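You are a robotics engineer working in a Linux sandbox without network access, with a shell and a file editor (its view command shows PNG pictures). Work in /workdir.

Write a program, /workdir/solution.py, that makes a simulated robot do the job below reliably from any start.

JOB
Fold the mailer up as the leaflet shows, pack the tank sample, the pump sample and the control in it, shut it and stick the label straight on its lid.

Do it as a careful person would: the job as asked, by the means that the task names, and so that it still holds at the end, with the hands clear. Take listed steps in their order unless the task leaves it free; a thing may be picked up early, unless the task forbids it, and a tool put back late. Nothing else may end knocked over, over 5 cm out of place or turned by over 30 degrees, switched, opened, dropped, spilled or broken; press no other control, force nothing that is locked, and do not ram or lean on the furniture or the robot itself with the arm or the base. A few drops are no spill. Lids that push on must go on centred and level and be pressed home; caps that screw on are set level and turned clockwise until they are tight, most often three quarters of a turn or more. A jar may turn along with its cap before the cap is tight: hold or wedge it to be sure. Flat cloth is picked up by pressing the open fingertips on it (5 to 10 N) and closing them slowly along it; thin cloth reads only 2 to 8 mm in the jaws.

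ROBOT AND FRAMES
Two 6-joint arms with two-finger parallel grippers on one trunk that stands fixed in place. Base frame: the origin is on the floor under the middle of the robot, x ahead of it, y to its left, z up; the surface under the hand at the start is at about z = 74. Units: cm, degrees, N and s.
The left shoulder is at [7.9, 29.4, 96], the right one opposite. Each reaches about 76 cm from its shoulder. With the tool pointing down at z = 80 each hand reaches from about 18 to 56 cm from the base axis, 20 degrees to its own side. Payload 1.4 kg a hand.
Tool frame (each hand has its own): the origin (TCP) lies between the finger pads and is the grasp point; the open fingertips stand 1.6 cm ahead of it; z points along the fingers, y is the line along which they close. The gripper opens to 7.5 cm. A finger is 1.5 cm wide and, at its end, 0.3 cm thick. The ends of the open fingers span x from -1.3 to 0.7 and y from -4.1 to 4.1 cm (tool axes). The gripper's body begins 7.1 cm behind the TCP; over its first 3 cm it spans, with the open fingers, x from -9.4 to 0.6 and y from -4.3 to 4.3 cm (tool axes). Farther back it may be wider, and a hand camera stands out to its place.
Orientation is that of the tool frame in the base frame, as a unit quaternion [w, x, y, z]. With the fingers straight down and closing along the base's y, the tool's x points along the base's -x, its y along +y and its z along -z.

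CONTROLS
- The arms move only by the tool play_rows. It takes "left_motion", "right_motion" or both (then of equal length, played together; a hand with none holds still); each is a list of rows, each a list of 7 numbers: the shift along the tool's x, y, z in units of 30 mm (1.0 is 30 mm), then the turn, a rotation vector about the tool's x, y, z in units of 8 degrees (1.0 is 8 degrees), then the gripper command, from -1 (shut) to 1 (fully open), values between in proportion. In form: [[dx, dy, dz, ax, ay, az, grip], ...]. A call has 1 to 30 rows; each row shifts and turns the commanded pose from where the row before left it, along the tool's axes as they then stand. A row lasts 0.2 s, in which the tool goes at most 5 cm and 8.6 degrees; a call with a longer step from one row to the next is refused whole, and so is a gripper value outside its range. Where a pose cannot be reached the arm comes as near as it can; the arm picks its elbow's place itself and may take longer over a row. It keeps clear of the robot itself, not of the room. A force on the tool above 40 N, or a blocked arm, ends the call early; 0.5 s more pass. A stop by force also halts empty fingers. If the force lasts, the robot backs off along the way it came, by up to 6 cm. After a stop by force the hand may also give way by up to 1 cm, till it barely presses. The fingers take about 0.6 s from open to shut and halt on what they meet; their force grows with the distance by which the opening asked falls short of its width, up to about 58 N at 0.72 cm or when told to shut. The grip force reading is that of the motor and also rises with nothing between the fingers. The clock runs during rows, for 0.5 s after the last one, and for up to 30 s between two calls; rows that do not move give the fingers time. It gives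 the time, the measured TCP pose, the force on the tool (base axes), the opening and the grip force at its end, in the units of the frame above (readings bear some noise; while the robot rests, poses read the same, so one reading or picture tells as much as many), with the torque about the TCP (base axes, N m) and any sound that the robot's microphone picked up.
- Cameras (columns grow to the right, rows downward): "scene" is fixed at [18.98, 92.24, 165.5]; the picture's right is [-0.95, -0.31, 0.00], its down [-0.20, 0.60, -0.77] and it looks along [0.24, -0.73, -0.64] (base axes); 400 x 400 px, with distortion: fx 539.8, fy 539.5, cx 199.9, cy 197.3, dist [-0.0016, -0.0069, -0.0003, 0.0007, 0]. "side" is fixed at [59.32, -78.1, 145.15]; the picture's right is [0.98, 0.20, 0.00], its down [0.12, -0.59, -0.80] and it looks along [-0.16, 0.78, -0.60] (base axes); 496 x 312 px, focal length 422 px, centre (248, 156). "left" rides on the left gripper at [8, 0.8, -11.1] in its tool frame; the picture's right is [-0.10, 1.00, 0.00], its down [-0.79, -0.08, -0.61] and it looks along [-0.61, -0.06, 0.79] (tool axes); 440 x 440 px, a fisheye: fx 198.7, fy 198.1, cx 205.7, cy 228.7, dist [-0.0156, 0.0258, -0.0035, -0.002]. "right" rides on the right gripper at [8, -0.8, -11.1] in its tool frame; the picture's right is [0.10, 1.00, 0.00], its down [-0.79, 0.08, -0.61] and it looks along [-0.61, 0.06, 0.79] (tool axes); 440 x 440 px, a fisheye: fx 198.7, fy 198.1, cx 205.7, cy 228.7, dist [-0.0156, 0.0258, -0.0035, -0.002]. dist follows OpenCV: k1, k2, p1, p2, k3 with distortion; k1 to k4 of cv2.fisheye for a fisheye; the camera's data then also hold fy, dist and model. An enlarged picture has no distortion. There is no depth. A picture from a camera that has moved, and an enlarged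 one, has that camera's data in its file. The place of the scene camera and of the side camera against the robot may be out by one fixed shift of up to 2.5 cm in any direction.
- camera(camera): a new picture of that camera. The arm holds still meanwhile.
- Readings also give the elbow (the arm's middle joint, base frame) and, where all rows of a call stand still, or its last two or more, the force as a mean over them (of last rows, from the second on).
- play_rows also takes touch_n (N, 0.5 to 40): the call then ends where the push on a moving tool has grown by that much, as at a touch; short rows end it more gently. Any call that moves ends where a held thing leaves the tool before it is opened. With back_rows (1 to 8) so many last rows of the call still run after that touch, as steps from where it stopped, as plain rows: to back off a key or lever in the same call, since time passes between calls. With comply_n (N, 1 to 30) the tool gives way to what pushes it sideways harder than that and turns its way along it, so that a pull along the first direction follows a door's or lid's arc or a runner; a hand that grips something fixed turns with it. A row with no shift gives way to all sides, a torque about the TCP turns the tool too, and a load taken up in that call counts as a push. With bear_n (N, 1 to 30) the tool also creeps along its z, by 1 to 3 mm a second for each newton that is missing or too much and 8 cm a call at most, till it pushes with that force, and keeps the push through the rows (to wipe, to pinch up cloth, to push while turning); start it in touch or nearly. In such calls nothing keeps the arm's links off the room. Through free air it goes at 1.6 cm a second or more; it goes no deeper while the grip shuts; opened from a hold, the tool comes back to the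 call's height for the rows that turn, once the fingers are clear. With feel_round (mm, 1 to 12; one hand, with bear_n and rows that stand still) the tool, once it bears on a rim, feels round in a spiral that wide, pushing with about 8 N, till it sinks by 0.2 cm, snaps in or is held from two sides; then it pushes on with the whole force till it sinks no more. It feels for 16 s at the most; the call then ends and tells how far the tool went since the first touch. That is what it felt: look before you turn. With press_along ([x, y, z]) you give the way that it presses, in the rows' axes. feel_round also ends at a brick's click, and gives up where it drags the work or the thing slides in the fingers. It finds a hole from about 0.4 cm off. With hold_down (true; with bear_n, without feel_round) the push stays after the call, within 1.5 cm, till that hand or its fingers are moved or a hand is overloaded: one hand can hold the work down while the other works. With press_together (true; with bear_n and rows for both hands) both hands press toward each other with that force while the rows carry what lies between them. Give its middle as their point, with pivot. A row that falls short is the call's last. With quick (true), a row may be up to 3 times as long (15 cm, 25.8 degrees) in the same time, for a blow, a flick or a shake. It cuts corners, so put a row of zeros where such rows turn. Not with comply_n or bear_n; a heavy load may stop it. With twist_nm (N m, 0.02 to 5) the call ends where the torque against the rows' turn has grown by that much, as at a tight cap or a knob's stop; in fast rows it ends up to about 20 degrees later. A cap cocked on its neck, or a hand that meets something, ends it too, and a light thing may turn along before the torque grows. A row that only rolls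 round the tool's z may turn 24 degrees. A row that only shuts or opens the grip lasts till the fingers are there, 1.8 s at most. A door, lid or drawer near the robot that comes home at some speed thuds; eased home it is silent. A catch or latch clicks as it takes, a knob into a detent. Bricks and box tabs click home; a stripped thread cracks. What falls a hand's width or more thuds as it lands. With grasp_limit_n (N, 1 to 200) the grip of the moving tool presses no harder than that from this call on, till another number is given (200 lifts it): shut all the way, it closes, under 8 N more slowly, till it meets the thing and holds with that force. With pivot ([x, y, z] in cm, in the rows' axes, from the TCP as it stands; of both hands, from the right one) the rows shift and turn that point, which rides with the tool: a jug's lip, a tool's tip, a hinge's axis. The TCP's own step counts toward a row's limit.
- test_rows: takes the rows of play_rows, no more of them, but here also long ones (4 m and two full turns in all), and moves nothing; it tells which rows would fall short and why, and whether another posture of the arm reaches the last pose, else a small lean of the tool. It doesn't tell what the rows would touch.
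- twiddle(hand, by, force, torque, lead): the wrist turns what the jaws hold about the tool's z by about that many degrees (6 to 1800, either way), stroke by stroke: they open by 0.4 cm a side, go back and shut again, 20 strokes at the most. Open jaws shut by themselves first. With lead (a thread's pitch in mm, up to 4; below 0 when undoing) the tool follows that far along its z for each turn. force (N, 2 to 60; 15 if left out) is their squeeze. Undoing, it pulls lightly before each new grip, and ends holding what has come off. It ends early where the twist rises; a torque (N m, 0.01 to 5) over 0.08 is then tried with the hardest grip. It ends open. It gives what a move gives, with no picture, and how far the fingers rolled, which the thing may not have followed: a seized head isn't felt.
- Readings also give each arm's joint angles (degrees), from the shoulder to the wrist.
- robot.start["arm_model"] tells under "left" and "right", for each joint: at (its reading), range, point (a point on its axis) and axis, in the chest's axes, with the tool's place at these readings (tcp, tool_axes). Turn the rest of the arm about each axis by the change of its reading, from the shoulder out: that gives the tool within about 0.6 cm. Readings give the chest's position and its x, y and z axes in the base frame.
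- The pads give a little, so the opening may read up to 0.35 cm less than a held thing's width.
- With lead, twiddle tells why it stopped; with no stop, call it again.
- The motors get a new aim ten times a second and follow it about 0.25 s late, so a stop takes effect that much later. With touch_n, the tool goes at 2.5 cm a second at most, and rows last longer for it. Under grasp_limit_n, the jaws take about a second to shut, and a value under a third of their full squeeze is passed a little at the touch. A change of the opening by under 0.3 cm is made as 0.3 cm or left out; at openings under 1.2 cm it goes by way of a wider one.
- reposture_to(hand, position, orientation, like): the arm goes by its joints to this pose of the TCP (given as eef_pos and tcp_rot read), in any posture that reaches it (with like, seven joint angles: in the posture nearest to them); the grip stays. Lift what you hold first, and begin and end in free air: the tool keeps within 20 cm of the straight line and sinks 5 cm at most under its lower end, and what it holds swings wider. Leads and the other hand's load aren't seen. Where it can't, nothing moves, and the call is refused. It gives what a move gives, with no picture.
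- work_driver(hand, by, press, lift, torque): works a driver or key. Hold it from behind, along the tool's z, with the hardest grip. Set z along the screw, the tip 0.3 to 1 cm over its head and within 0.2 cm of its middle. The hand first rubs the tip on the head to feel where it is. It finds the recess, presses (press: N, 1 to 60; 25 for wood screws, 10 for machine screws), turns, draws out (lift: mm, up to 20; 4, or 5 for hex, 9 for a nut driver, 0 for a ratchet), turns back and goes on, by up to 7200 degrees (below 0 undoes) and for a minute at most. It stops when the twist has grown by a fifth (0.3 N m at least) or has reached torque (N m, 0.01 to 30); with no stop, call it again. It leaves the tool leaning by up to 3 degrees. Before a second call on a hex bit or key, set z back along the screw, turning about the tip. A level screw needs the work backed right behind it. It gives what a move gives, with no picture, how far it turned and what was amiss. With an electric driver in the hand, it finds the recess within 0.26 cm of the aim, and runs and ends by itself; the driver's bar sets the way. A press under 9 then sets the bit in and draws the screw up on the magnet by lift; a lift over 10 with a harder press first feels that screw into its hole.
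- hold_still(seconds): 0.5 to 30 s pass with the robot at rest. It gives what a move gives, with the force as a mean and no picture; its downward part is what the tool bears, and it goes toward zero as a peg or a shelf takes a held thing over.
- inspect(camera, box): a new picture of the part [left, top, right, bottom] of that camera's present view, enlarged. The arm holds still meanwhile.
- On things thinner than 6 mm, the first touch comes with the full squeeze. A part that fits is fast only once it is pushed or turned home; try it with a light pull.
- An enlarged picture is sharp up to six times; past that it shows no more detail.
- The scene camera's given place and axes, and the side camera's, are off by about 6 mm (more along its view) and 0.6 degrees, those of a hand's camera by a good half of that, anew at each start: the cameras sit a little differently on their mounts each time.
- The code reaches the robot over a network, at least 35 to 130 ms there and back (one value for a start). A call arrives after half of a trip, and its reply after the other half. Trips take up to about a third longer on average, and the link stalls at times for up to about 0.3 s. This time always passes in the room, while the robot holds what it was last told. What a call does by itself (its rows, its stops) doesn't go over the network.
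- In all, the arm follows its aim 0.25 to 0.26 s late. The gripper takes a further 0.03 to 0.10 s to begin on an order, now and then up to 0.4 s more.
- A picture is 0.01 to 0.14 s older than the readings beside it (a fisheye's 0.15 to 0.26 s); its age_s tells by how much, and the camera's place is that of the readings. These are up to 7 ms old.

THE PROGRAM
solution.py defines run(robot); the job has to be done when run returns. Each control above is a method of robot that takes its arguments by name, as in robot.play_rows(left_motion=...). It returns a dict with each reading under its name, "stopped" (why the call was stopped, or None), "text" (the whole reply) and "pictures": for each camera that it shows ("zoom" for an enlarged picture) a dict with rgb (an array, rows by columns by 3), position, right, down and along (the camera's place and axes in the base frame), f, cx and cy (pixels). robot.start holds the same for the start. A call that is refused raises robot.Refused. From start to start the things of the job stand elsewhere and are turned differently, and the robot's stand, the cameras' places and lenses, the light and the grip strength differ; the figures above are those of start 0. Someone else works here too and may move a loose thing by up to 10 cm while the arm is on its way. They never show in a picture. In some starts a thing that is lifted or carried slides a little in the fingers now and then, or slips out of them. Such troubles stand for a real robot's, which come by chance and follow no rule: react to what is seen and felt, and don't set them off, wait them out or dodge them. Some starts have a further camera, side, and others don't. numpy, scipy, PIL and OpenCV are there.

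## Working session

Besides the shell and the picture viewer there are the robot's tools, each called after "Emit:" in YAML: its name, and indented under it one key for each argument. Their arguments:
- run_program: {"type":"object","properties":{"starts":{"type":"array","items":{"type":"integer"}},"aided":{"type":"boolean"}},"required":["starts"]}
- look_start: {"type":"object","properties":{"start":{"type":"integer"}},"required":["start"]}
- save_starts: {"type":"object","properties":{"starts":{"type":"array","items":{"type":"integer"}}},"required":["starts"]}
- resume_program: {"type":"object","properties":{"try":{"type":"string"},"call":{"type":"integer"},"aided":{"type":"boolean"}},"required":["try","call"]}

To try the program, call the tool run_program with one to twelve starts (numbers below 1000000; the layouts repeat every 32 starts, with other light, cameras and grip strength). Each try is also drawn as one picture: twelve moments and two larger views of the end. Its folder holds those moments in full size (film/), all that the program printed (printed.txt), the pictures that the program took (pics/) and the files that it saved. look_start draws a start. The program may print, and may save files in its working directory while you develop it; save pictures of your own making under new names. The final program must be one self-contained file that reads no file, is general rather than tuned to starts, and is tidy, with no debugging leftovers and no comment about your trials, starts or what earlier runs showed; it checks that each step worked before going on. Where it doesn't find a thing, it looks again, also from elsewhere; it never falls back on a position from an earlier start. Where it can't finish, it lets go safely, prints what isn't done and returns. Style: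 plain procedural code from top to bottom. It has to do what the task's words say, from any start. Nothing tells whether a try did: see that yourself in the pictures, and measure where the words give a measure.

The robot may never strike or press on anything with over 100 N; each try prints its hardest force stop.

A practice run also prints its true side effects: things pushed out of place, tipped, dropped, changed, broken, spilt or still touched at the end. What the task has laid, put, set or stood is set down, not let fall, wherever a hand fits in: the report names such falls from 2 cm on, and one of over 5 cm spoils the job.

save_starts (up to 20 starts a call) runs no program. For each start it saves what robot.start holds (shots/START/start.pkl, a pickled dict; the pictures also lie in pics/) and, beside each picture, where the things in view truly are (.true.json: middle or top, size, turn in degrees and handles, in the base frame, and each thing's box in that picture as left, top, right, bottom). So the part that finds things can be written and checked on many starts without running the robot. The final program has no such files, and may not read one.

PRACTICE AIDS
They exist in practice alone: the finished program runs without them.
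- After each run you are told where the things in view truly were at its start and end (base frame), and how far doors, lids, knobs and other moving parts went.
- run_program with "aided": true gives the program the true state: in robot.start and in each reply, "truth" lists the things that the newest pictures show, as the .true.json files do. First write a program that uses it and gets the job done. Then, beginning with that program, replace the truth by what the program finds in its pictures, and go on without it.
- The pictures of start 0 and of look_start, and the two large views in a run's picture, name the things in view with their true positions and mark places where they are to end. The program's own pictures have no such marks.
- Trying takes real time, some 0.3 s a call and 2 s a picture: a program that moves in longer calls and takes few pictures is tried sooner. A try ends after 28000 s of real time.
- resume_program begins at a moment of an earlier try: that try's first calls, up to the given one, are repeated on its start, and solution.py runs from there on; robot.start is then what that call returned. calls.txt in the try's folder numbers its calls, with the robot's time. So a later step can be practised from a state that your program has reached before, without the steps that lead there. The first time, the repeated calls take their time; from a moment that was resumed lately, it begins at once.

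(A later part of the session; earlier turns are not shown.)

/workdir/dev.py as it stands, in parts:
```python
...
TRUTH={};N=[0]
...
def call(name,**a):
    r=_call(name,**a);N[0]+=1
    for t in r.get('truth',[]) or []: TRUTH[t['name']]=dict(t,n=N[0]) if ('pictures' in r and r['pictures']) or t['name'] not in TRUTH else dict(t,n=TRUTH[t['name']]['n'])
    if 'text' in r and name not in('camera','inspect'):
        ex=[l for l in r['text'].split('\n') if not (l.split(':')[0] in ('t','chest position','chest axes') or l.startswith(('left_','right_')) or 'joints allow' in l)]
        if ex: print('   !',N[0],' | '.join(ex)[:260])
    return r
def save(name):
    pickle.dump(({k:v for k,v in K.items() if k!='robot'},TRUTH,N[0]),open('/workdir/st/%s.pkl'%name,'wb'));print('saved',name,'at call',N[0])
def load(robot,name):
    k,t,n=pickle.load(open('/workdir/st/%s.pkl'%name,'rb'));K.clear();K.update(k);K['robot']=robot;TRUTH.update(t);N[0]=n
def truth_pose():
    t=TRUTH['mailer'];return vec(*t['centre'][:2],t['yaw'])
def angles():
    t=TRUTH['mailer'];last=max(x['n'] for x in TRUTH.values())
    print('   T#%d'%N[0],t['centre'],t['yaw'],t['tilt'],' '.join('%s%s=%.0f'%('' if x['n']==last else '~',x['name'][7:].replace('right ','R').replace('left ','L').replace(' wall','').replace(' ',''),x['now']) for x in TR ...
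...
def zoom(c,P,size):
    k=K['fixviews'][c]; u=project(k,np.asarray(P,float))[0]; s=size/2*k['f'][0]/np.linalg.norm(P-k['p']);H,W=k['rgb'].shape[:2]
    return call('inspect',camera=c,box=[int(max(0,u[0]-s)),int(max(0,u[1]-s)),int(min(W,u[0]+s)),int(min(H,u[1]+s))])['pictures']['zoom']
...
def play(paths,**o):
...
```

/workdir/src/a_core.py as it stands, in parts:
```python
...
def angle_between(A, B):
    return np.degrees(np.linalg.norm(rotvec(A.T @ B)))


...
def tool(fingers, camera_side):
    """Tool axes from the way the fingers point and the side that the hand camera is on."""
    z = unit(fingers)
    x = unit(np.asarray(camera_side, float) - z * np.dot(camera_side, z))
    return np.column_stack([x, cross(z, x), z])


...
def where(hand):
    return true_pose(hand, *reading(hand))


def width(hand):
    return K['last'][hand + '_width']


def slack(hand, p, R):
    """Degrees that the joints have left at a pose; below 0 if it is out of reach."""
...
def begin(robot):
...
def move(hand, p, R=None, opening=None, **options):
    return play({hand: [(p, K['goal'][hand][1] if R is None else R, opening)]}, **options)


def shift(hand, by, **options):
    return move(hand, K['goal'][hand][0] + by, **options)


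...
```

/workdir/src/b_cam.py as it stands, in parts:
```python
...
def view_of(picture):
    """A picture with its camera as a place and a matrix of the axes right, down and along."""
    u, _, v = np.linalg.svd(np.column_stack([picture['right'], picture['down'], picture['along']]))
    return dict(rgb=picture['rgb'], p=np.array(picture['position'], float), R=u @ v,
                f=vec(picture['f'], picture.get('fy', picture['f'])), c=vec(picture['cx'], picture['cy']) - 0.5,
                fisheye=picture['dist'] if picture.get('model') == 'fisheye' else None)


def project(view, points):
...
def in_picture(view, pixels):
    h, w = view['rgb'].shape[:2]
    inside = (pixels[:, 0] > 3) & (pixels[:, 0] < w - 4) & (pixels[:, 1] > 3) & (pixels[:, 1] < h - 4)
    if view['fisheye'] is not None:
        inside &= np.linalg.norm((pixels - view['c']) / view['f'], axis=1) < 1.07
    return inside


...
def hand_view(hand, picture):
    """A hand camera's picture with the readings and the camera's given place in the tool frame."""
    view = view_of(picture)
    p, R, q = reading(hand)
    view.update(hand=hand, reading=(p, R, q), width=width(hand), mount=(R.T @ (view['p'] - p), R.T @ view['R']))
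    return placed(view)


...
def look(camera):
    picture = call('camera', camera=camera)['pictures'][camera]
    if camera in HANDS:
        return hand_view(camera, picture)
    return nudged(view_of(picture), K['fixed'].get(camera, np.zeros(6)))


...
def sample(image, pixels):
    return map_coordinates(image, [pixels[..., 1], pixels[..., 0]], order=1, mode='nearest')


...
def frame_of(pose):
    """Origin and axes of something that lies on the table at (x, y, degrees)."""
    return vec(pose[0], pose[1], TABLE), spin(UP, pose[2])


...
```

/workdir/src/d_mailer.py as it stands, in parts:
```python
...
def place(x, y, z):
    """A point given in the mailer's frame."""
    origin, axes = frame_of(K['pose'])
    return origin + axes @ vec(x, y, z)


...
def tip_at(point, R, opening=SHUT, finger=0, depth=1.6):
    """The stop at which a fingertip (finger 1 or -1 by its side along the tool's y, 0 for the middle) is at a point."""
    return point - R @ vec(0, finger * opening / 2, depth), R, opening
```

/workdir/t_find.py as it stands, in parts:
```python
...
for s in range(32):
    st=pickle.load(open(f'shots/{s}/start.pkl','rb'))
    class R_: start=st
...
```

Emit:
resume_program:
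  try: "013_start29"
  call: 29
  aided: true

```text
start 29: the program ran to its end; ended at 112 s after 46 calls; force stops 0; side effects: none; picture: runs/022_start29/film.png
truly, at the start (base frame, cm): mailer middle [39.6, -6.9, 74.1], turned -90.0 degrees; tank sample middle [58.1, 24.5, 75.7], turned -67.0 degrees; mailer inside top [40.0, -6.9, 74.3], turned -90.0 degrees; pump sample middle [47.1, 17.0, 75.7], turned -46.0 degrees; control middle [58.3, 9.7, 75.7], turned 124.0 degrees; label middle [48.1, -35.8, 81.5], turned -74.0 degrees; mailer right outer wall middle [39.6, -18.6, 74.1], turned to -0.0 degrees (shut 90.0, open 0.0); mailer right front ear middle [31.7, -17.6, 74.1], turned to -0.0 degrees (shut 90.0, open 0.0); mailer right wall top middle [39.6, -21.9, 74.1], turned to -0.0 degrees (shut 90.0, open 0.0); red lead middle [38.4, 56.0, 74.2]; mailer right inner wall middle [39.6, -25.0, 74.1], turned to -0.0 degrees (shut 90.0, open 0.0); white lead middle [38.4, 44.0, 74.2]; mailer front wall middle [31.6, -6.9, 74.1], turned to 0.0 degrees (shut 90.0, open 0.0); mailer right back ear middle [47.5, -17.6, 74.1], turned to 0.0 degrees (shut 90.0, open 0.0); mailer back wall middle [47.7, -6.9, 74.1], turned to -0.0 degrees (shut 90.0, open 0.0); red plug middle [50.4, 53.8, 74.6], turned -90.0 degrees
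truly, at the end (base frame, cm): mailer middle [40.2, -6.9, 74.2], turned -90.0 degrees; tank sample middle [58.1, 24.5, 75.7], turned -67.0 degrees; mailer inside top [40.6, -6.9, 74.3], turned -90.0 degrees; pump sample middle [47.1, 17.0, 75.7], turned -46.0 degrees; control middle [58.3, 9.7, 75.7], turned 124.0 degrees; label middle [48.1, -35.8, 81.5], turned -74.0 degrees; mailer front wall middle [32.2, -7.0, 74.8], turned to 13.6 degrees (shut 90.0, open 0.0); mailer right front ear middle [32.4, -17.7, 74.8], turned to 0.0 degrees (shut 90.0, open 0.0); mailer right outer wall middle [40.2, -18.7, 74.2], turned to 0.1 degrees (shut 90.0, open 0.0); mailer left front ear middle [32.3, 3.8, 74.8], turned to 0.0 degrees (shut 90.0, open 0.0); mailer right wall top middle [40.2, -21.9, 74.2], turned to -0.0 degrees (shut 90.0, open 0.0); mailer back wall middle [48.2, -6.9, 74.2], turned to -0.1 degrees (shut 90.0, open 0.0); mailer right inner wall middle [40.3, -25.1, 74.2], turned to -0.0 degrees (shut 90.0, open 0.0); mailer left outer wall middle [40.1, 4.8, 74.2], turned to 0.1 degrees (shut 90.0, open 0.0); mailer right back ear middle [48.1, -17.6, 74.2], turned to 0.0 degrees (shut 90.0, open 0.0); mailer left wall top middle [40.1, 8.0, 74.2], turned to -0.0 degrees (shut 90.0, open 0.0)
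truly, parts that move: mailer right outer wall turns from 90 (shut) to 0 (open) degrees: -0 at the start, -0 to 0.3 on the way, 0.1 at the end; mailer right front ear turns from 90 (shut) to 0 (open) degrees: -0 at the start, -0 to -0 on the way, 0 at the end; mailer right wall top turns from 90 (shut) to 0 (open) degrees: -0 at the start, -0 to -0 on the way, -0 at the end; mailer right inner wall turns from 90 (shut) to 0 (open) degrees: -0 at the start, -0 to -0 on the way, -0 at the end; mailer front wall turns from 90 (shut) to 0 (open) degrees: 0 at the start, 0 to 35.7 on the way, 13.6 at the end; mailer right back ear turns from 90 (shut) to 0 (open) degrees: 0 at the start, 0 to 0 on the way, 0 at the end; mailer back wall turns from 90 (shut) to 0 (open) degrees: -0 at the start, -0.1 to 0.2 on the way, -0.1 at the end; mailer left front ear turns from 90 (shut) to 0 (open) degrees: -0 at the start, -0 to -0 on the way, 0 at the end
squeeze t=53 in [ 3.32 -3.91  0.04] out [  3.31 -11.04  -0.2 ] 7.13 9.6 [ 1.22 -5.2  18.7 ] [ 0.2  -0.02  0.05] 0.0 [39.5, -6.9, 74.1]
arc14 t=56 in [ 3.29 -3.88  0.08] out [  3.28 -10.74   1.65] 7.03 4.7 [ 0.61 -4.5  13.6 ] [ 0.5  -0.06  0.03] 18.0 [39.6, -6.9, 74.1]
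arc22 t=58 in [ 3.15 -4.56  0.2 ] out [ 3.14 -8.86  1.79] 4.59 0.1 [-3.21  2.79  8.9 ] [ 0.15 -0.14 -0.12] 2.0 [39.3, -6.8, 74.1]
rest t=61 in [ 3.51 -3.73  5.8 ] out [  3.5  -11.19   5.71] 7.46 0.0 [-3.21  2.79 -0.6 ] [-0.08 -0.03  0.08] 2.0 [39.5, -7.0, 74.2]
squeeze t=69 in [ 3.46 -3.69  0.05] out [  3.43 -10.94  -0.21] 7.26 7.5 [ 1.01 -3.7  18.5 ] [-0.1   0.01 -0.03] 2.0 [39.5, -7.0, 74.1]
arc14 t=73 in [ 3.43 -3.93  0.07] out [  3.4  -10.72   1.59] 6.96 7.4 [ 3.32 -6.29 14.2 ] [0.63 0.03 0.22] 19.1 [39.5, -7.0, 74.1]
arc22 t=76 in [ 3.27 -4.89  0.2 ] out [ 3.26 -8.17  1.41] 3.5 0.0 [-3.91  4.09  9.3 ] [ 0.04 -0.19 -0.1 ] 6.8 [39.0, -6.9, 74.1]
rest t=78 in [ 3.65 -4.07  5.7 ] out [  3.65 -11.56   5.56] 7.49 0.2 [-3.21  4.39 -1.5 ] [-0.06  0.01  0.07] 6.8 [38.9, -6.9, 74.2]
squeeze t=87 in [ 3.52 -3.79  0.04] out [  3.51 -11.01  -0.21] 7.23 5.1 [ 1.41 -3.9  19.4 ] [-0.12  0.02 -0.03] 6.8 [38.8, -6.9, 74.1]
arc14 t=90 in [ 3.51 -3.92  0.1 ] out [  3.49 -10.68   1.6 ] 6.93 6.2 [ 0.61 -3.8  13.9 ] [ 0.59 -0.06  0.09] 25.1 [38.9, -6.9, 74.1]
arc22 t=92 in [ 3.42 -4.62  0.19] out [ 3.37 -9.84  2.26] 5.61 0.1 [-0.3 -1.6 13.1] [ 0.19 -0.03 -0.01] 11.1 [39.2, -6.8, 74.1]
rest t=94 in [ 3.45 -3.64  5.83] out [  3.42 -11.13   5.71] 7.49 0.0 [-4.61  4.49 -0.5 ] [-0.09 -0.03  0.02] 11.1 [39.4, -6.9, 74.2]
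squeeze t=103 in [ 3.3  -3.95  0.05] out [  3.29 -10.98  -0.2 ] 7.03 10.0 [ 1.62 -5.3  18.3 ] [ 0.13 -0.05  0.  ] 11.0 [39.3, -6.9, 74.1]
arc14 t=106 in [ 3.27 -4.31  0.1 ] out [  3.23 -10.55   1.53] 6.4 6.1 [-0.29 -3.3  13.6 ] [ 0.32 -0.15  0.  ] 28.5 [39.4, -6.9, 74.1]
arc22 t=108 in [ 3.24 -4.51  0.13] out [  3.2  -10.16   2.35] 6.07 4.5 [-0.89 -2.7  12.4 ] [ 0.42 -0.1   0.02] 35.2 [39.6, -6.8, 74.1]
arc30 t=110 in [ 3.3  -4.93  0.29] out [ 3.25 -9.61  3.01] 5.41 19.6 [ 0.81 -2.1  10.6 ] [ 0.26 -0.04  0.01] 35.7 [39.9, -6.8, 74.1]
rest t=112 in [ 3.66 -3.93  5.81] out [  3.63 -11.42   5.68] 7.49 0.2 [-3.31  4.09  0.4 ] [-0.11  0.01  0.06] 13.6 [40.2, -6.9, 74.2]
saved poke at call 75
```

```bash
cd /workdir && cat > t_top.py <<'E'
from dev import *
tiles=[]
for s in range(32):
    st=pickle.load(open(f'shots/{s}/start.pkl','rb'))
    class R_: start=st
    begin(R_)
    V={c:(hand_view(c,p) if c in HANDS else view_of(p)) for c,p in st['pictures'].items()}
    x,y=np.mgrid[95:10:-0.4,55:-55:-0.4]
    P=np.column_stack([x.ravel(),y.ravel(),np.full(x.size,74.)])
    best=np.zeros((x.size,3));bs=np.full(x.size,-1.)
    for c,pr in (('side',2),('scene',1)):
        v=V[c];u=project(v,P);ok=in_picture(v,u)
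        col=np.stack([sample(v['rgb'][...,k].astype(np.float32),u) for k in range(3)],1)
        sc=ok*np.where(col.max(1)<65,0.1*pr,pr)
        m=sc>bs;best[m]=col[m]*ok[m,None];bs[m]=sc[m]
    im=np.ascontiguousarray(best.reshape(*x.shape,3)[...,::-1].astype(np.uint8))
    for g in (20,40,60,80): cv2.line(im,(0,int((95-g)/.4)),(im.shape[1],int((95-g)/.4)),(0,255,255),1)
    cv2.line(im,(137,0),(137,220),(0,255,255),1)
    cv2.putText(im,str(s),(2,14),0,0.5,(0,0,255),2);tiles.append(im)
cv2.imwrite('v/a.png',np.vstack([np.hstack((tiles+[tiles[0]*0]*3)[i*7:i*7+7]) for i in range(5)]))
E
python3 t_top.py
```

```text
(no output)
```

View /workdir/v/a.png

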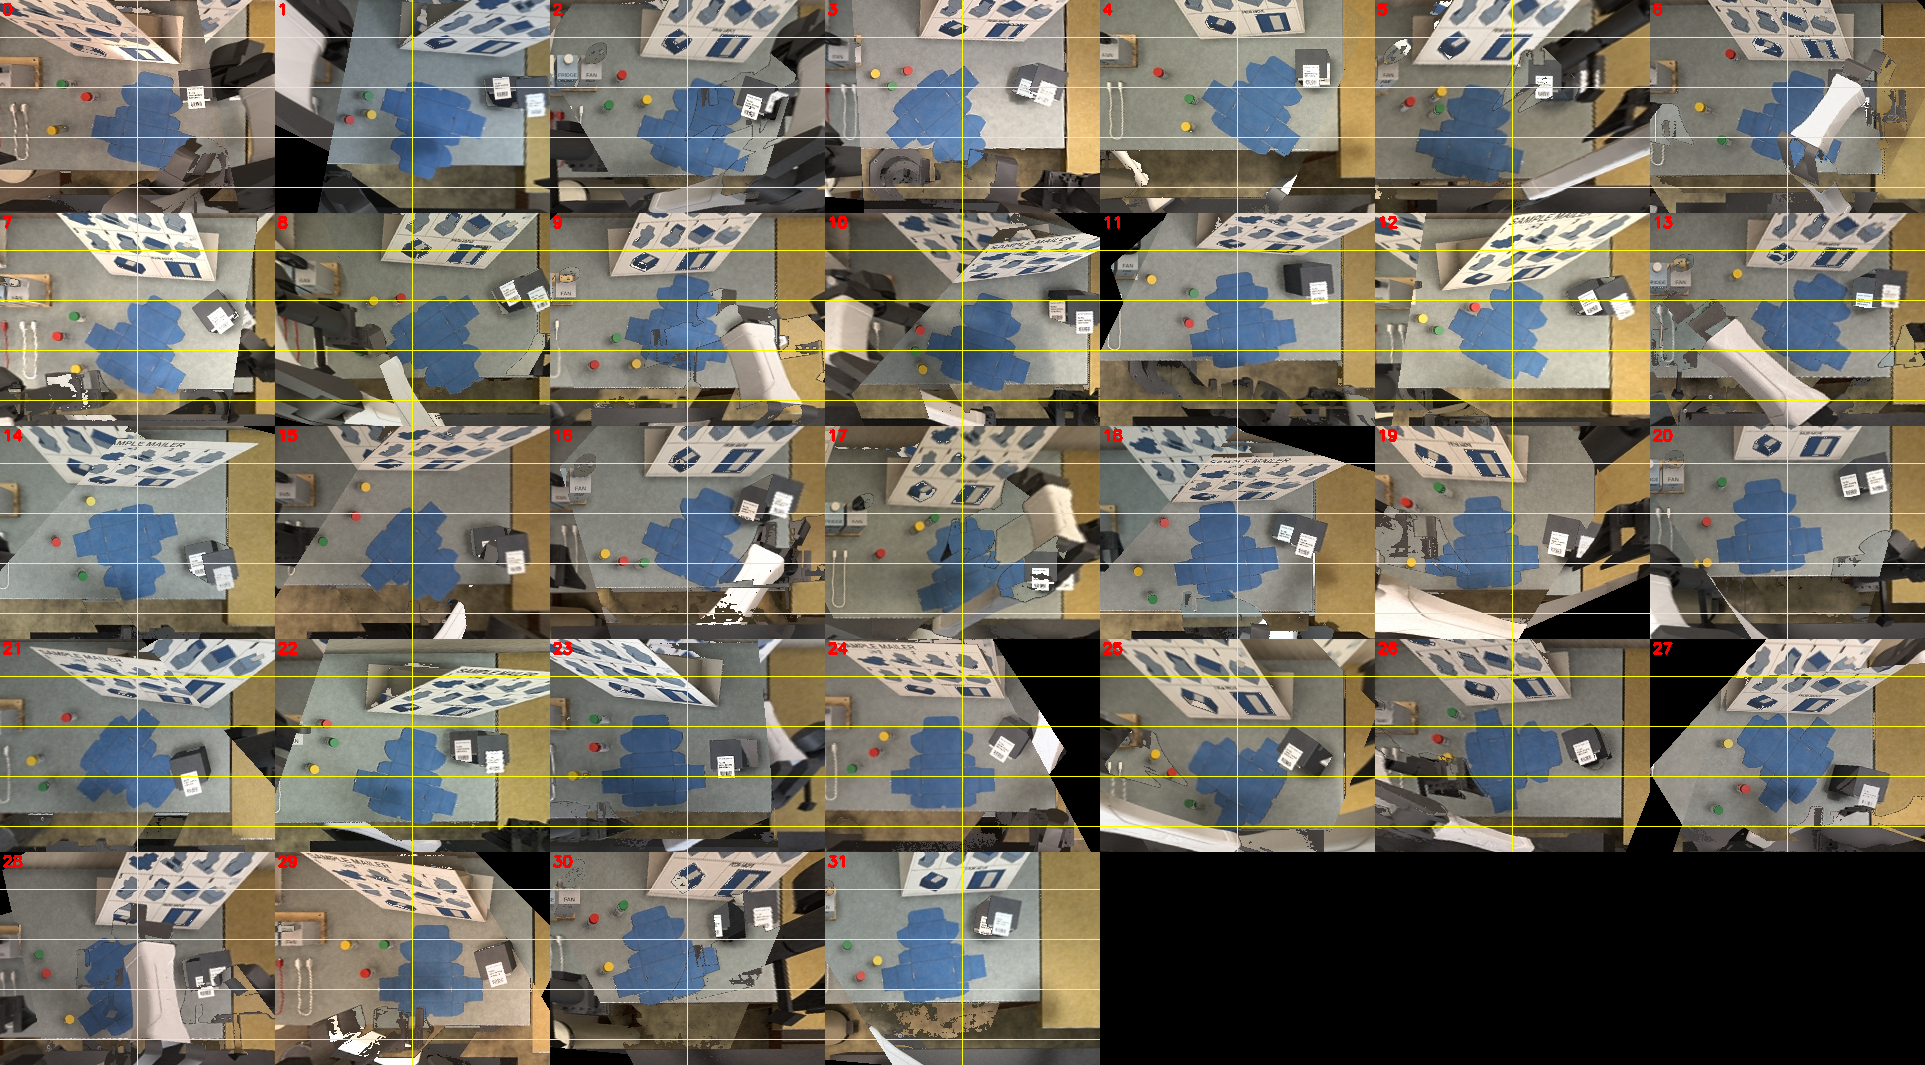

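```bash
cd /workdir && cat > solution.py <<'E'
import sys; sys.path.insert(0,'/workdir')
from dev import *
def run(robot):
    load(robot,'cal396')
    h='right';X=3.5
    P0=K['pose'].copy();T0=truth_pose()
    def RR(al): return tool(way(0,sin(al),-cos(al)),way(1,0,0))
    f=1 if RR(0)[:,1]@way(0,1,0)>0 else -1   # inner finger
    def sh(t):
        w=width(h);p,R=where(h);o,M=frame_of(K['pose']);print(t,'t=%.0f'%K['last']['t'],'in',M.T@(p+R@vec(0,f*w/2,1.6)-o),'out',M.T@(p+R@vec(0,-f*w/2,1.6)-o),w,K['last'][h+'_gripper_force'],M.T@K['last'][h+'_wrist_force'],M.T@K['last'][h+'_moment'],TRUTH['mailer front wall']['now'],TRUTH['mailer']['centre'])
    for k in range(2):
        yi=-3.7;w=7.5;D=-3.3
        play({h:[tip_at(place(X,yi,6),RR(1.0),w,f),tip_at(place(X,yi,1),RR(1.0),w,f)]},rest=1)
        play({h:[tip_at(place(X,yi,D),RR(1.0),w,f)]},speed=0.8);sh('press')
        w=6.8;yi=-3.85
        play({h:[tip_at(place(X,yi,D),RR(0.5),w,f)]});sh('squeeze')
        for a,dw in ((9,0),(9,.31),(17,0),(17,.31),(24,0),(24,.31),(31,0),(31,.31),(38,0)):
            w-=dw;yi-=dw
            play({h:[tip_at(place(X,yi,D),RR(-a),w,f)]},turning=2)
            if a in (24,38) and dw==0: zoom('side',place(4,-8,2),22)
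            sh('arc%d'%a)
            if K['last'][h+'_gripper_force']<0.5:break
        p,R=K['goal'][h]
        shift(h,vec(0,0,-D),speed=1.3);shift(h,vec(0,0,0.6),opening=width(h)+0.5)
        move(h,*tip_at(place(X,yi,7),RR(1.2),7.5,f));zoom('side',place(4,-8,2),22);sh('rest')
        K['pose']=P0+truth_pose()-T0
    save('poke')
E
echo
```

```text
(no output)
```

Emit:
resume_program:
  try: "013_start29"
  call: 29
  aided: true

```text
start 29: the program ran to its end; ended at 66 s after 18 calls; force stops 0; side effects: none; picture: runs/023_start29/film.png
truly, at the start (base frame, cm): mailer middle [39.6, -6.9, 74.1], turned -90.0 degrees; tank sample middle [58.1, 24.5, 75.7], turned -67.0 degrees; mailer inside top [40.0, -6.9, 74.3], turned -90.0 degrees; pump sample middle [47.1, 17.0, 75.7], turned -46.0 degrees; control middle [58.3, 9.7, 75.7], turned 124.0 degrees; label middle [48.1, -35.8, 81.5], turned -74.0 degrees; mailer right outer wall middle [39.6, -18.6, 74.1], turned to -0.0 degrees (shut 90.0, open 0.0); mailer right front ear middle [31.7, -17.6, 74.1], turned to -0.0 degrees (shut 90.0, open 0.0); mailer right wall top middle [39.6, -21.9, 74.1], turned to -0.0 degrees (shut 90.0, open 0.0); red lead middle [38.4, 56.0, 74.2]; mailer right inner wall middle [39.6, -25.0, 74.1], turned to -0.0 degrees (shut 90.0, open 0.0); white lead middle [38.4, 44.0, 74.2]; mailer front wall middle [31.6, -6.9, 74.1], turned to 0.0 degrees (shut 90.0, open 0.0); mailer right back ear middle [47.5, -17.6, 74.1], turned to 0.0 degrees (shut 90.0, open 0.0); mailer back wall middle [47.7, -6.9, 74.1], turned to -0.0 degrees (shut 90.0, open 0.0); red plug middle [50.4, 53.8, 74.6], turned -90.0 degrees
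truly, at the end (base frame, cm): mailer middle [40.5, -6.9, 74.1], turned -90.0 degrees; tank sample middle [58.1, 24.5, 75.7], turned -67.0 degrees; mailer inside top [40.9, -6.9, 74.3], turned -90.0 degrees; pump sample middle [47.1, 17.0, 75.7], turned -46.0 degrees; control middle [58.3, 9.7, 75.7], turned 124.0 degrees; label middle [48.1, -35.8, 81.5], turned -74.0 degrees; mailer front wall middle [32.5, -7.0, 74.2], turned to 0.1 degrees (shut 90.0, open 0.0); mailer right front ear middle [32.6, -17.7, 74.2], turned to 0.4 degrees (shut 90.0, open 0.0); mailer right outer wall middle [40.6, -18.6, 74.2], turned to 0.3 degrees (shut 90.0, open 0.0); mailer left front ear middle [32.5, 3.8, 74.2], turned to 0.2 degrees (shut 90.0, open 0.0); mailer right wall top middle [40.6, -21.9, 74.2], turned to 0.0 degrees (shut 90.0, open 0.0); mailer right inner wall middle [40.6, -25.0, 74.2], turned to -0.0 degrees (shut 90.0, open 0.0); mailer back wall middle [48.5, -6.8, 74.2], turned to 0.0 degrees (shut 90.0, open 0.0); mailer left outer wall middle [40.4, 4.9, 74.2], turned to 0.2 degrees (shut 90.0, open 0.0); mailer right back ear middle [48.5, -17.6, 74.2], turned to 0.0 degrees (shut 90.0, open 0.0); mailer left wall top middle [40.4, 8.1, 74.2], turned to -0.0 degrees (shut 90.0, open 0.0)
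truly, parts that move: mailer right outer wall turns from 90 (shut) to 0 (open) degrees: -0 at the start, -0 to 0.7 on the way, 0.3 at the end; mailer right front ear turns from 90 (shut) to 0 (open) degrees: -0 at the start, -0 to 0.4 on the way, 0.4 at the end; mailer right wall top turns from 90 (shut) to 0 (open) degrees: -0 at the start, -0 to -0 on the way, 0 at the end; mailer right inner wall turns from 90 (shut) to 0 (open) degrees: -0 at the start, -0 to -0 on the way, -0 at the end; mailer front wall turns from 90 (shut) to 0 (open) degrees: 0 at the start, 0 to 12.8 on the way, 0.1 at the end; mailer right back ear turns from 90 (shut) to 0 (open) degrees: 0 at the start, 0 to 0 on the way, 0 at the end; mailer back wall turns from 90 (shut) to 0 (open) degrees: -0 at the start, -0 to 0.2 on the way, 0 at the end; mailer left front ear turns from 90 (shut) to 0 (open) degrees: -0 at the start, -0 to 0.2 on the way, 0.2 at the end
press t=48 in [ 3.29 -3.73 -0.01] out [  3.25 -11.18  -0.27] 7.46 0.0 [ 3.52 -7.89 25.5 ] [ 0.15 -0.05 -0.02] 0.0 [39.6, -6.9, 74.1]
squeeze t=49 in [ 3.29 -3.77 -0.01] out [  3.25 -10.87  -0.18] 7.1 14.9 [-0.78 -6.   23.8 ] [ 0.45 -0.13 -0.02] 0.9 [39.7, -6.9, 74.1]
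arc9 t=51 in [ 3.3  -3.77 -0.02] out [  3.28 -10.76   0.98] 7.06 12.3 [-0.28 -6.6  19.  ] [ 0.64 -0.14  0.02] 12.8 [39.7, -6.9, 74.1]
arc9 t=52 in [ 3.26 -4.12 -0.01] out [  3.21 -10.45   0.9 ] 6.4 0.0 [-0.99 -4.6  19.  ] [ 0.43 -0.17  0.03] 0.0 [39.9, -6.8, 74.1]
rest t=56 in [ 3.63 -4.05  6.86] out [  3.67 -11.54   6.72] 7.49 0.0 [-3.01  2.79 -0.4 ] [-0.08 -0.    0.06] 0.1 [40.0, -6.9, 74.2]
press t=59 in [ 3.27 -3.45 -0.02] out [  3.28 -10.93  -0.28] 7.49 0.1 [ 3.12 -5.69 23.1 ] [-0.1  -0.05 -0.04] 0.0 [40.1, -6.9, 74.1]
squeeze t=60 in [ 3.29 -3.71 -0.02] out [  3.27 -10.71  -0.21] 7.0 9.9 [ 1.82 -7.89 21.7 ] [ 0.5  -0.04  0.02] 0.4 [40.2, -6.9, 74.1]
arc9 t=61 in [ 3.27 -3.73  0.02] out [  3.26 -10.63   0.97] 6.96 7.7 [-0.68 -7.2  18.  ] [ 0.66 -0.09  0.08] 11.8 [40.2, -6.9, 74.1]
arc9 t=63 in [ 3.24 -4.02  0.04] out [  3.21 -10.36   0.92] 6.4 0.0 [-0.09 -3.5  18.7 ] [ 0.35 -0.21  0.02] 0.0 [40.4, -6.9, 74.1]
rest t=66 in [ 3.55 -4.49  6.79] out [  3.55 -11.98   6.69] 7.49 0.0 [ 2.2  -0.49 -0.4 ] [-0.04  0.05  0.09] 0.1 [40.5, -6.9, 74.1]
saved poke at call 47
```

```bash
cd /workdir && cat >> dev.py <<'E'
def tsync(c='scene',size=45):
    """pose from the truth (dev only), through a zoom of a fixed camera"""
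    zoom(c,place(0,3,4),size)
    K['pose']=truth_pose()+K['toff'];angles()
def tip(h,f=0):
    p,R=where(h);o,M=frame_of(K['pose']);return M.T@(p+R@vec(0,f*width(h)/2,1.6)-o)
def sh(t,h,f=0):
    p,R=where(h);g,G=K['goal'][h];o,M=frame_of(K['pose'])
    print('#%d %s %s tip=%s lag=%s/%.1f F=%s w=%.2f/%.0fN'%(N[0],t,h[0],tip(h,f),M.T@(p-g),angle_between(R,G),np.round(M.T@K['last'][h+'_wrist_force']),width(h),K['last'][h+'_gripper_force']))
E
cat > solution.py <<'E'
import sys; sys.path.insert(0,'/workdir')
from dev import *
def run(robot):
    load(robot,'cal396');K['toff']=K['pose']-truth_pose()
    h='right'
    def RR(al): return tool(way(0,sin(al),-cos(al)),way(1,0,0))
    f=1 if RR(0)[:,1]@way(0,1,0)>0 else -1   # inner finger
    play({h:[tip_at(place(0,2,6),RR(0),7.5),tip_at(place(0,2,1),RR(0),7.5)]})
    play({h:[tip_at(place(0,2,-1.7),RR(0),7.5)]},speed=0.8);sh('press',h)
    shift(h,vec(-7.3,6.5,0),speed=1);sh('drag',h);shift(h,vec(0,0,6),speed=1.5);tsync();look(h)
    X=3.5;yi=-3.6;w=7.5;D=-2.0
    print([slack(h,*tip_at(place(X,yi,0),RR(a),w,f)[:2]) for a in (22,0,-25)])
    play({h:[tip_at(place(X,yi,6),RR(22),w,f),tip_at(place(X,yi,1),RR(22),w,f)]})
    play({h:[tip_at(place(X,yi,D),RR(22),w,f)]},speed=0.8);sh('press',h,f);look(h)
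    for a,w in ((22,6.6),(12,6.3),(2,6.0),(-8,5.7),(-18,5.4),(-25,5.1)):
        play({h:[tip_at(place(X,yi,D),RR(a),w,f)]},turning=3);sh('arc%d'%a,h,f)
        if a in (22,2,-25):tsync('side',25)
    shift(h,vec(0,0,-D),speed=1.3);shift(h,vec(0,0,0.6),opening=width(h)+0.5)
    move(h,*tip_at(place(X,yi,9),RR(0),7.5,f));tsync('side',25)
    save('lifted')
E
echo
```

```text
(no output)
```

Emit:
resume_program:
  try: "013_start29"
  call: 29
  aided: true

```text
start 29: the program ran to its end; ended at 68 s after 22 calls; force stops 3, the hardest at 44 N; side effects: none; picture: runs/024_start29/film.png
truly, at the start (base frame, cm): mailer middle [39.6, -6.9, 74.1], turned -90.0 degrees; tank sample middle [58.1, 24.5, 75.7], turned -67.0 degrees; mailer inside top [40.0, -6.9, 74.3], turned -90.0 degrees; pump sample middle [47.1, 17.0, 75.7], turned -46.0 degrees; control middle [58.3, 9.7, 75.7], turned 124.0 degrees; label middle [48.1, -35.8, 81.5], turned -74.0 degrees; mailer right outer wall middle [39.6, -18.6, 74.1], turned to -0.0 degrees (shut 90.0, open 0.0); mailer right front ear middle [31.7, -17.6, 74.1], turned to -0.0 degrees (shut 90.0, open 0.0); mailer right wall top middle [39.6, -21.9, 74.1], turned to -0.0 degrees (shut 90.0, open 0.0); red lead middle [38.4, 56.0, 74.2]; mailer right inner wall middle [39.6, -25.0, 74.1], turned to -0.0 degrees (shut 90.0, open 0.0); white lead middle [38.4, 44.0, 74.2]; mailer front wall middle [31.6, -6.9, 74.1], turned to 0.0 degrees (shut 90.0, open 0.0); mailer right back ear middle [47.5, -17.6, 74.1], turned to 0.0 degrees (shut 90.0, open 0.0); mailer back wall middle [47.7, -6.9, 74.1], turned to -0.0 degrees (shut 90.0, open 0.0); red plug middle [50.4, 53.8, 74.6], turned -90.0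 degrees
truly, at the end (base frame, cm): mailer middle [35.4, -2.1, 74.2], turned -90.0 degrees; tank sample middle [58.1, 24.5, 75.7], turned -67.0 degrees; mailer inside top [35.8, -2.1, 74.3], turned -90.0 degrees; pump sample middle [47.1, 17.0, 75.7], turned -46.0 degrees; control middle [58.3, 9.7, 75.7], turned 124.0 degrees; label middle [48.1, -35.8, 81.5], turned -74.0 degrees; mailer front wall middle [27.3, -2.2, 74.2], turned to 0.3 degrees (shut 90.0, open 0.0); mailer right front ear middle [27.5, -12.9, 74.2], turned to 1.3 degrees (shut 90.0, open 0.0); mailer right outer wall middle [35.4, -13.9, 74.2], turned to 0.0 degrees (shut 90.0, open 0.0); mailer right wall top middle [35.4, -17.1, 74.2], turned to 0.0 degrees (shut 90.0, open 0.0); mailer left front ear middle [27.4, 8.6, 74.2], turned to 0.4 degrees (shut 90.0, open 0.0); mailer back wall middle [43.4, -2.1, 74.2], turned to -0.0 degrees (shut 90.0, open 0.0); mailer right inner wall middle [35.4, -20.3, 74.2], turned to -0.0 degrees (shut 90.0, open 0.0); mailer right back ear middle [43.3, -12.9, 74.2], turned to 0.1 degrees (shut 90.0, open 0.0); mailer left outer wall middle [35.3, 9.6, 74.2], turned to 0.2 degrees (shut 90.0, open 0.0); mailer left wall top middle [35.3, 12.8, 74.2], turned to -0.0 degrees (shut 90.0, open 0.0)
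truly, parts that move: mailer right outer wall turns from 90 (shut) to 0 (open) degrees: -0 at the start, -0.2 to -0 on the way, 0 at the end; mailer right front ear turns from 90 (shut) to 0 (open) degrees: -0 at the start, -0 to 2.4 on the way, 1.3 at the end; mailer right wall top turns from 90 (shut) to 0 (open) degrees: -0 at the start, -0 to -0 on the way, 0 at the end; mailer right inner wall turns from 90 (shut) to 0 (open) degrees: -0 at the start, -0 to -0 on the way, -0 at the end; mailer front wall turns from 90 (shut) to 0 (open) degrees: 0 at the start, -5.2 to 0.3 on the way, 0.3 at the end; mailer right back ear turns from 90 (shut) to 0 (open) degrees: 0 at the start, 0 to 0.1 on the way, 0.1 at the end; mailer back wall turns from 90 (shut) to 0 (open) degrees: -0 at the start, -1.6 to 0.3 on the way, -0 at the end; mailer left outer wall turns from 90 (shut) to 0 (open) degrees: -0 at the start, -0.3 to 0.2 on the way, 0.2 at the end
#31 press r tip=[-0.28  1.92  0.18] lag=[-0.27 -0.09  1.88]/0.5 F=[ 3. -2.  9.] w=7.49/0N
#32 drag r tip=[-5.44 -3.26  0.51] lag=[0.97 1.94 2.21]/4.8 F=[3. 2. 8.] w=7.49/0N
   T#34 [35.3, -3.1, 74.2] -93.0 0 
[np.float64(37.150189727936024), np.float64(49.17566598184225), np.float64(33.79846958885547)]
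   ! 36 stops so far: 1, the hardest at 40 N | stopped in row 5 (right hand): the force on the tool passed its limit at 40 N (the readings are from after the stop); the commanded pose is now the measured one
   ! 37 stops so far: 2, the hardest at 43 N | stopped in row 7 (right hand): the force on the tool passed its limit at 43 N (the readings are from after the stop); the commanded pose is now the measured one
#37 press r tip=[ 3.77 -4.09  3.2 ] lag=[0. 0. 0.]/0.0 F=[-3. -1.  6.] w=7.49/0N
   ! 39 stops so far: 3, the hardest at 44 N | stopped in row 2 (right hand): the force on the tool passed its limit at 44 N (the readings are from after the stop); the commanded pose is now the measured one
#39 arc22 r tip=[ 4.51 -4.99  2.72] lag=[0. 0. 0.]/0.0 F=[-3. -0.  3.] w=6.60/0N
   T#40 [34.4, -2.6, 75.2] -90.0 5 Rfrontear=1 front=-4
   ! 41 stops so far: 3, the hardest at 44 N
#41 arc12 r tip=[ 4.66 -4.22  1.1 ] lag=[ 1.1  -0.62  3.12]/3.8 F=[ 6. -9. 30.] w=6.30/0N
   ! 42 stops so far: 3, the hardest at 44 N
#42 arc2 r tip=[ 4.63 -4.36  0.18] lag=[ 1.1  -0.74  2.25]/3.1 F=[ 4. -4. 20.] w=6.04/2N
   T#43 [34.5, -2.6, 74.2] -90.0 0 Rfrontear=2
   ! 44 stops so far: 3, the hardest at 44 N
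#44 arc-8 r tip=[ 4.61 -4.6   0.15] lag=[ 0.95 -0.94  2.21]/3.4 F=[ 3. -5. 16.] w=5.68/0N
   ! 45 stops so far: 3, the hardest at 44 N
#45 arc-18 r tip=[ 4.51 -4.64  0.19] lag=[ 0.85 -0.93  2.23]/3.5 F=[ 3. -4. 15.] w=5.31/0N
   ! 46 stops so far: 3, the hardest at 44 N
#46 arc-25 r tip=[ 4.36 -4.78  0.22] lag=[ 0.71 -1.04  2.25]/3.5 F=[ 1. -1. 11.] w=4.98/0N
   T#47 [34.5, -2.6, 74.1] -90.0 0 Rfrontear=1
   ! 48 stops so far: 3, the hardest at 44 N
   ! 49 stops so far: 3, the hardest at 44 N
   ! 50 stops so far: 3, the hardest at 44 N
   T#51 [35.4, -2.1, 74.2] -90.0 0 Rfrontear=1
saved lifted at call 51
```

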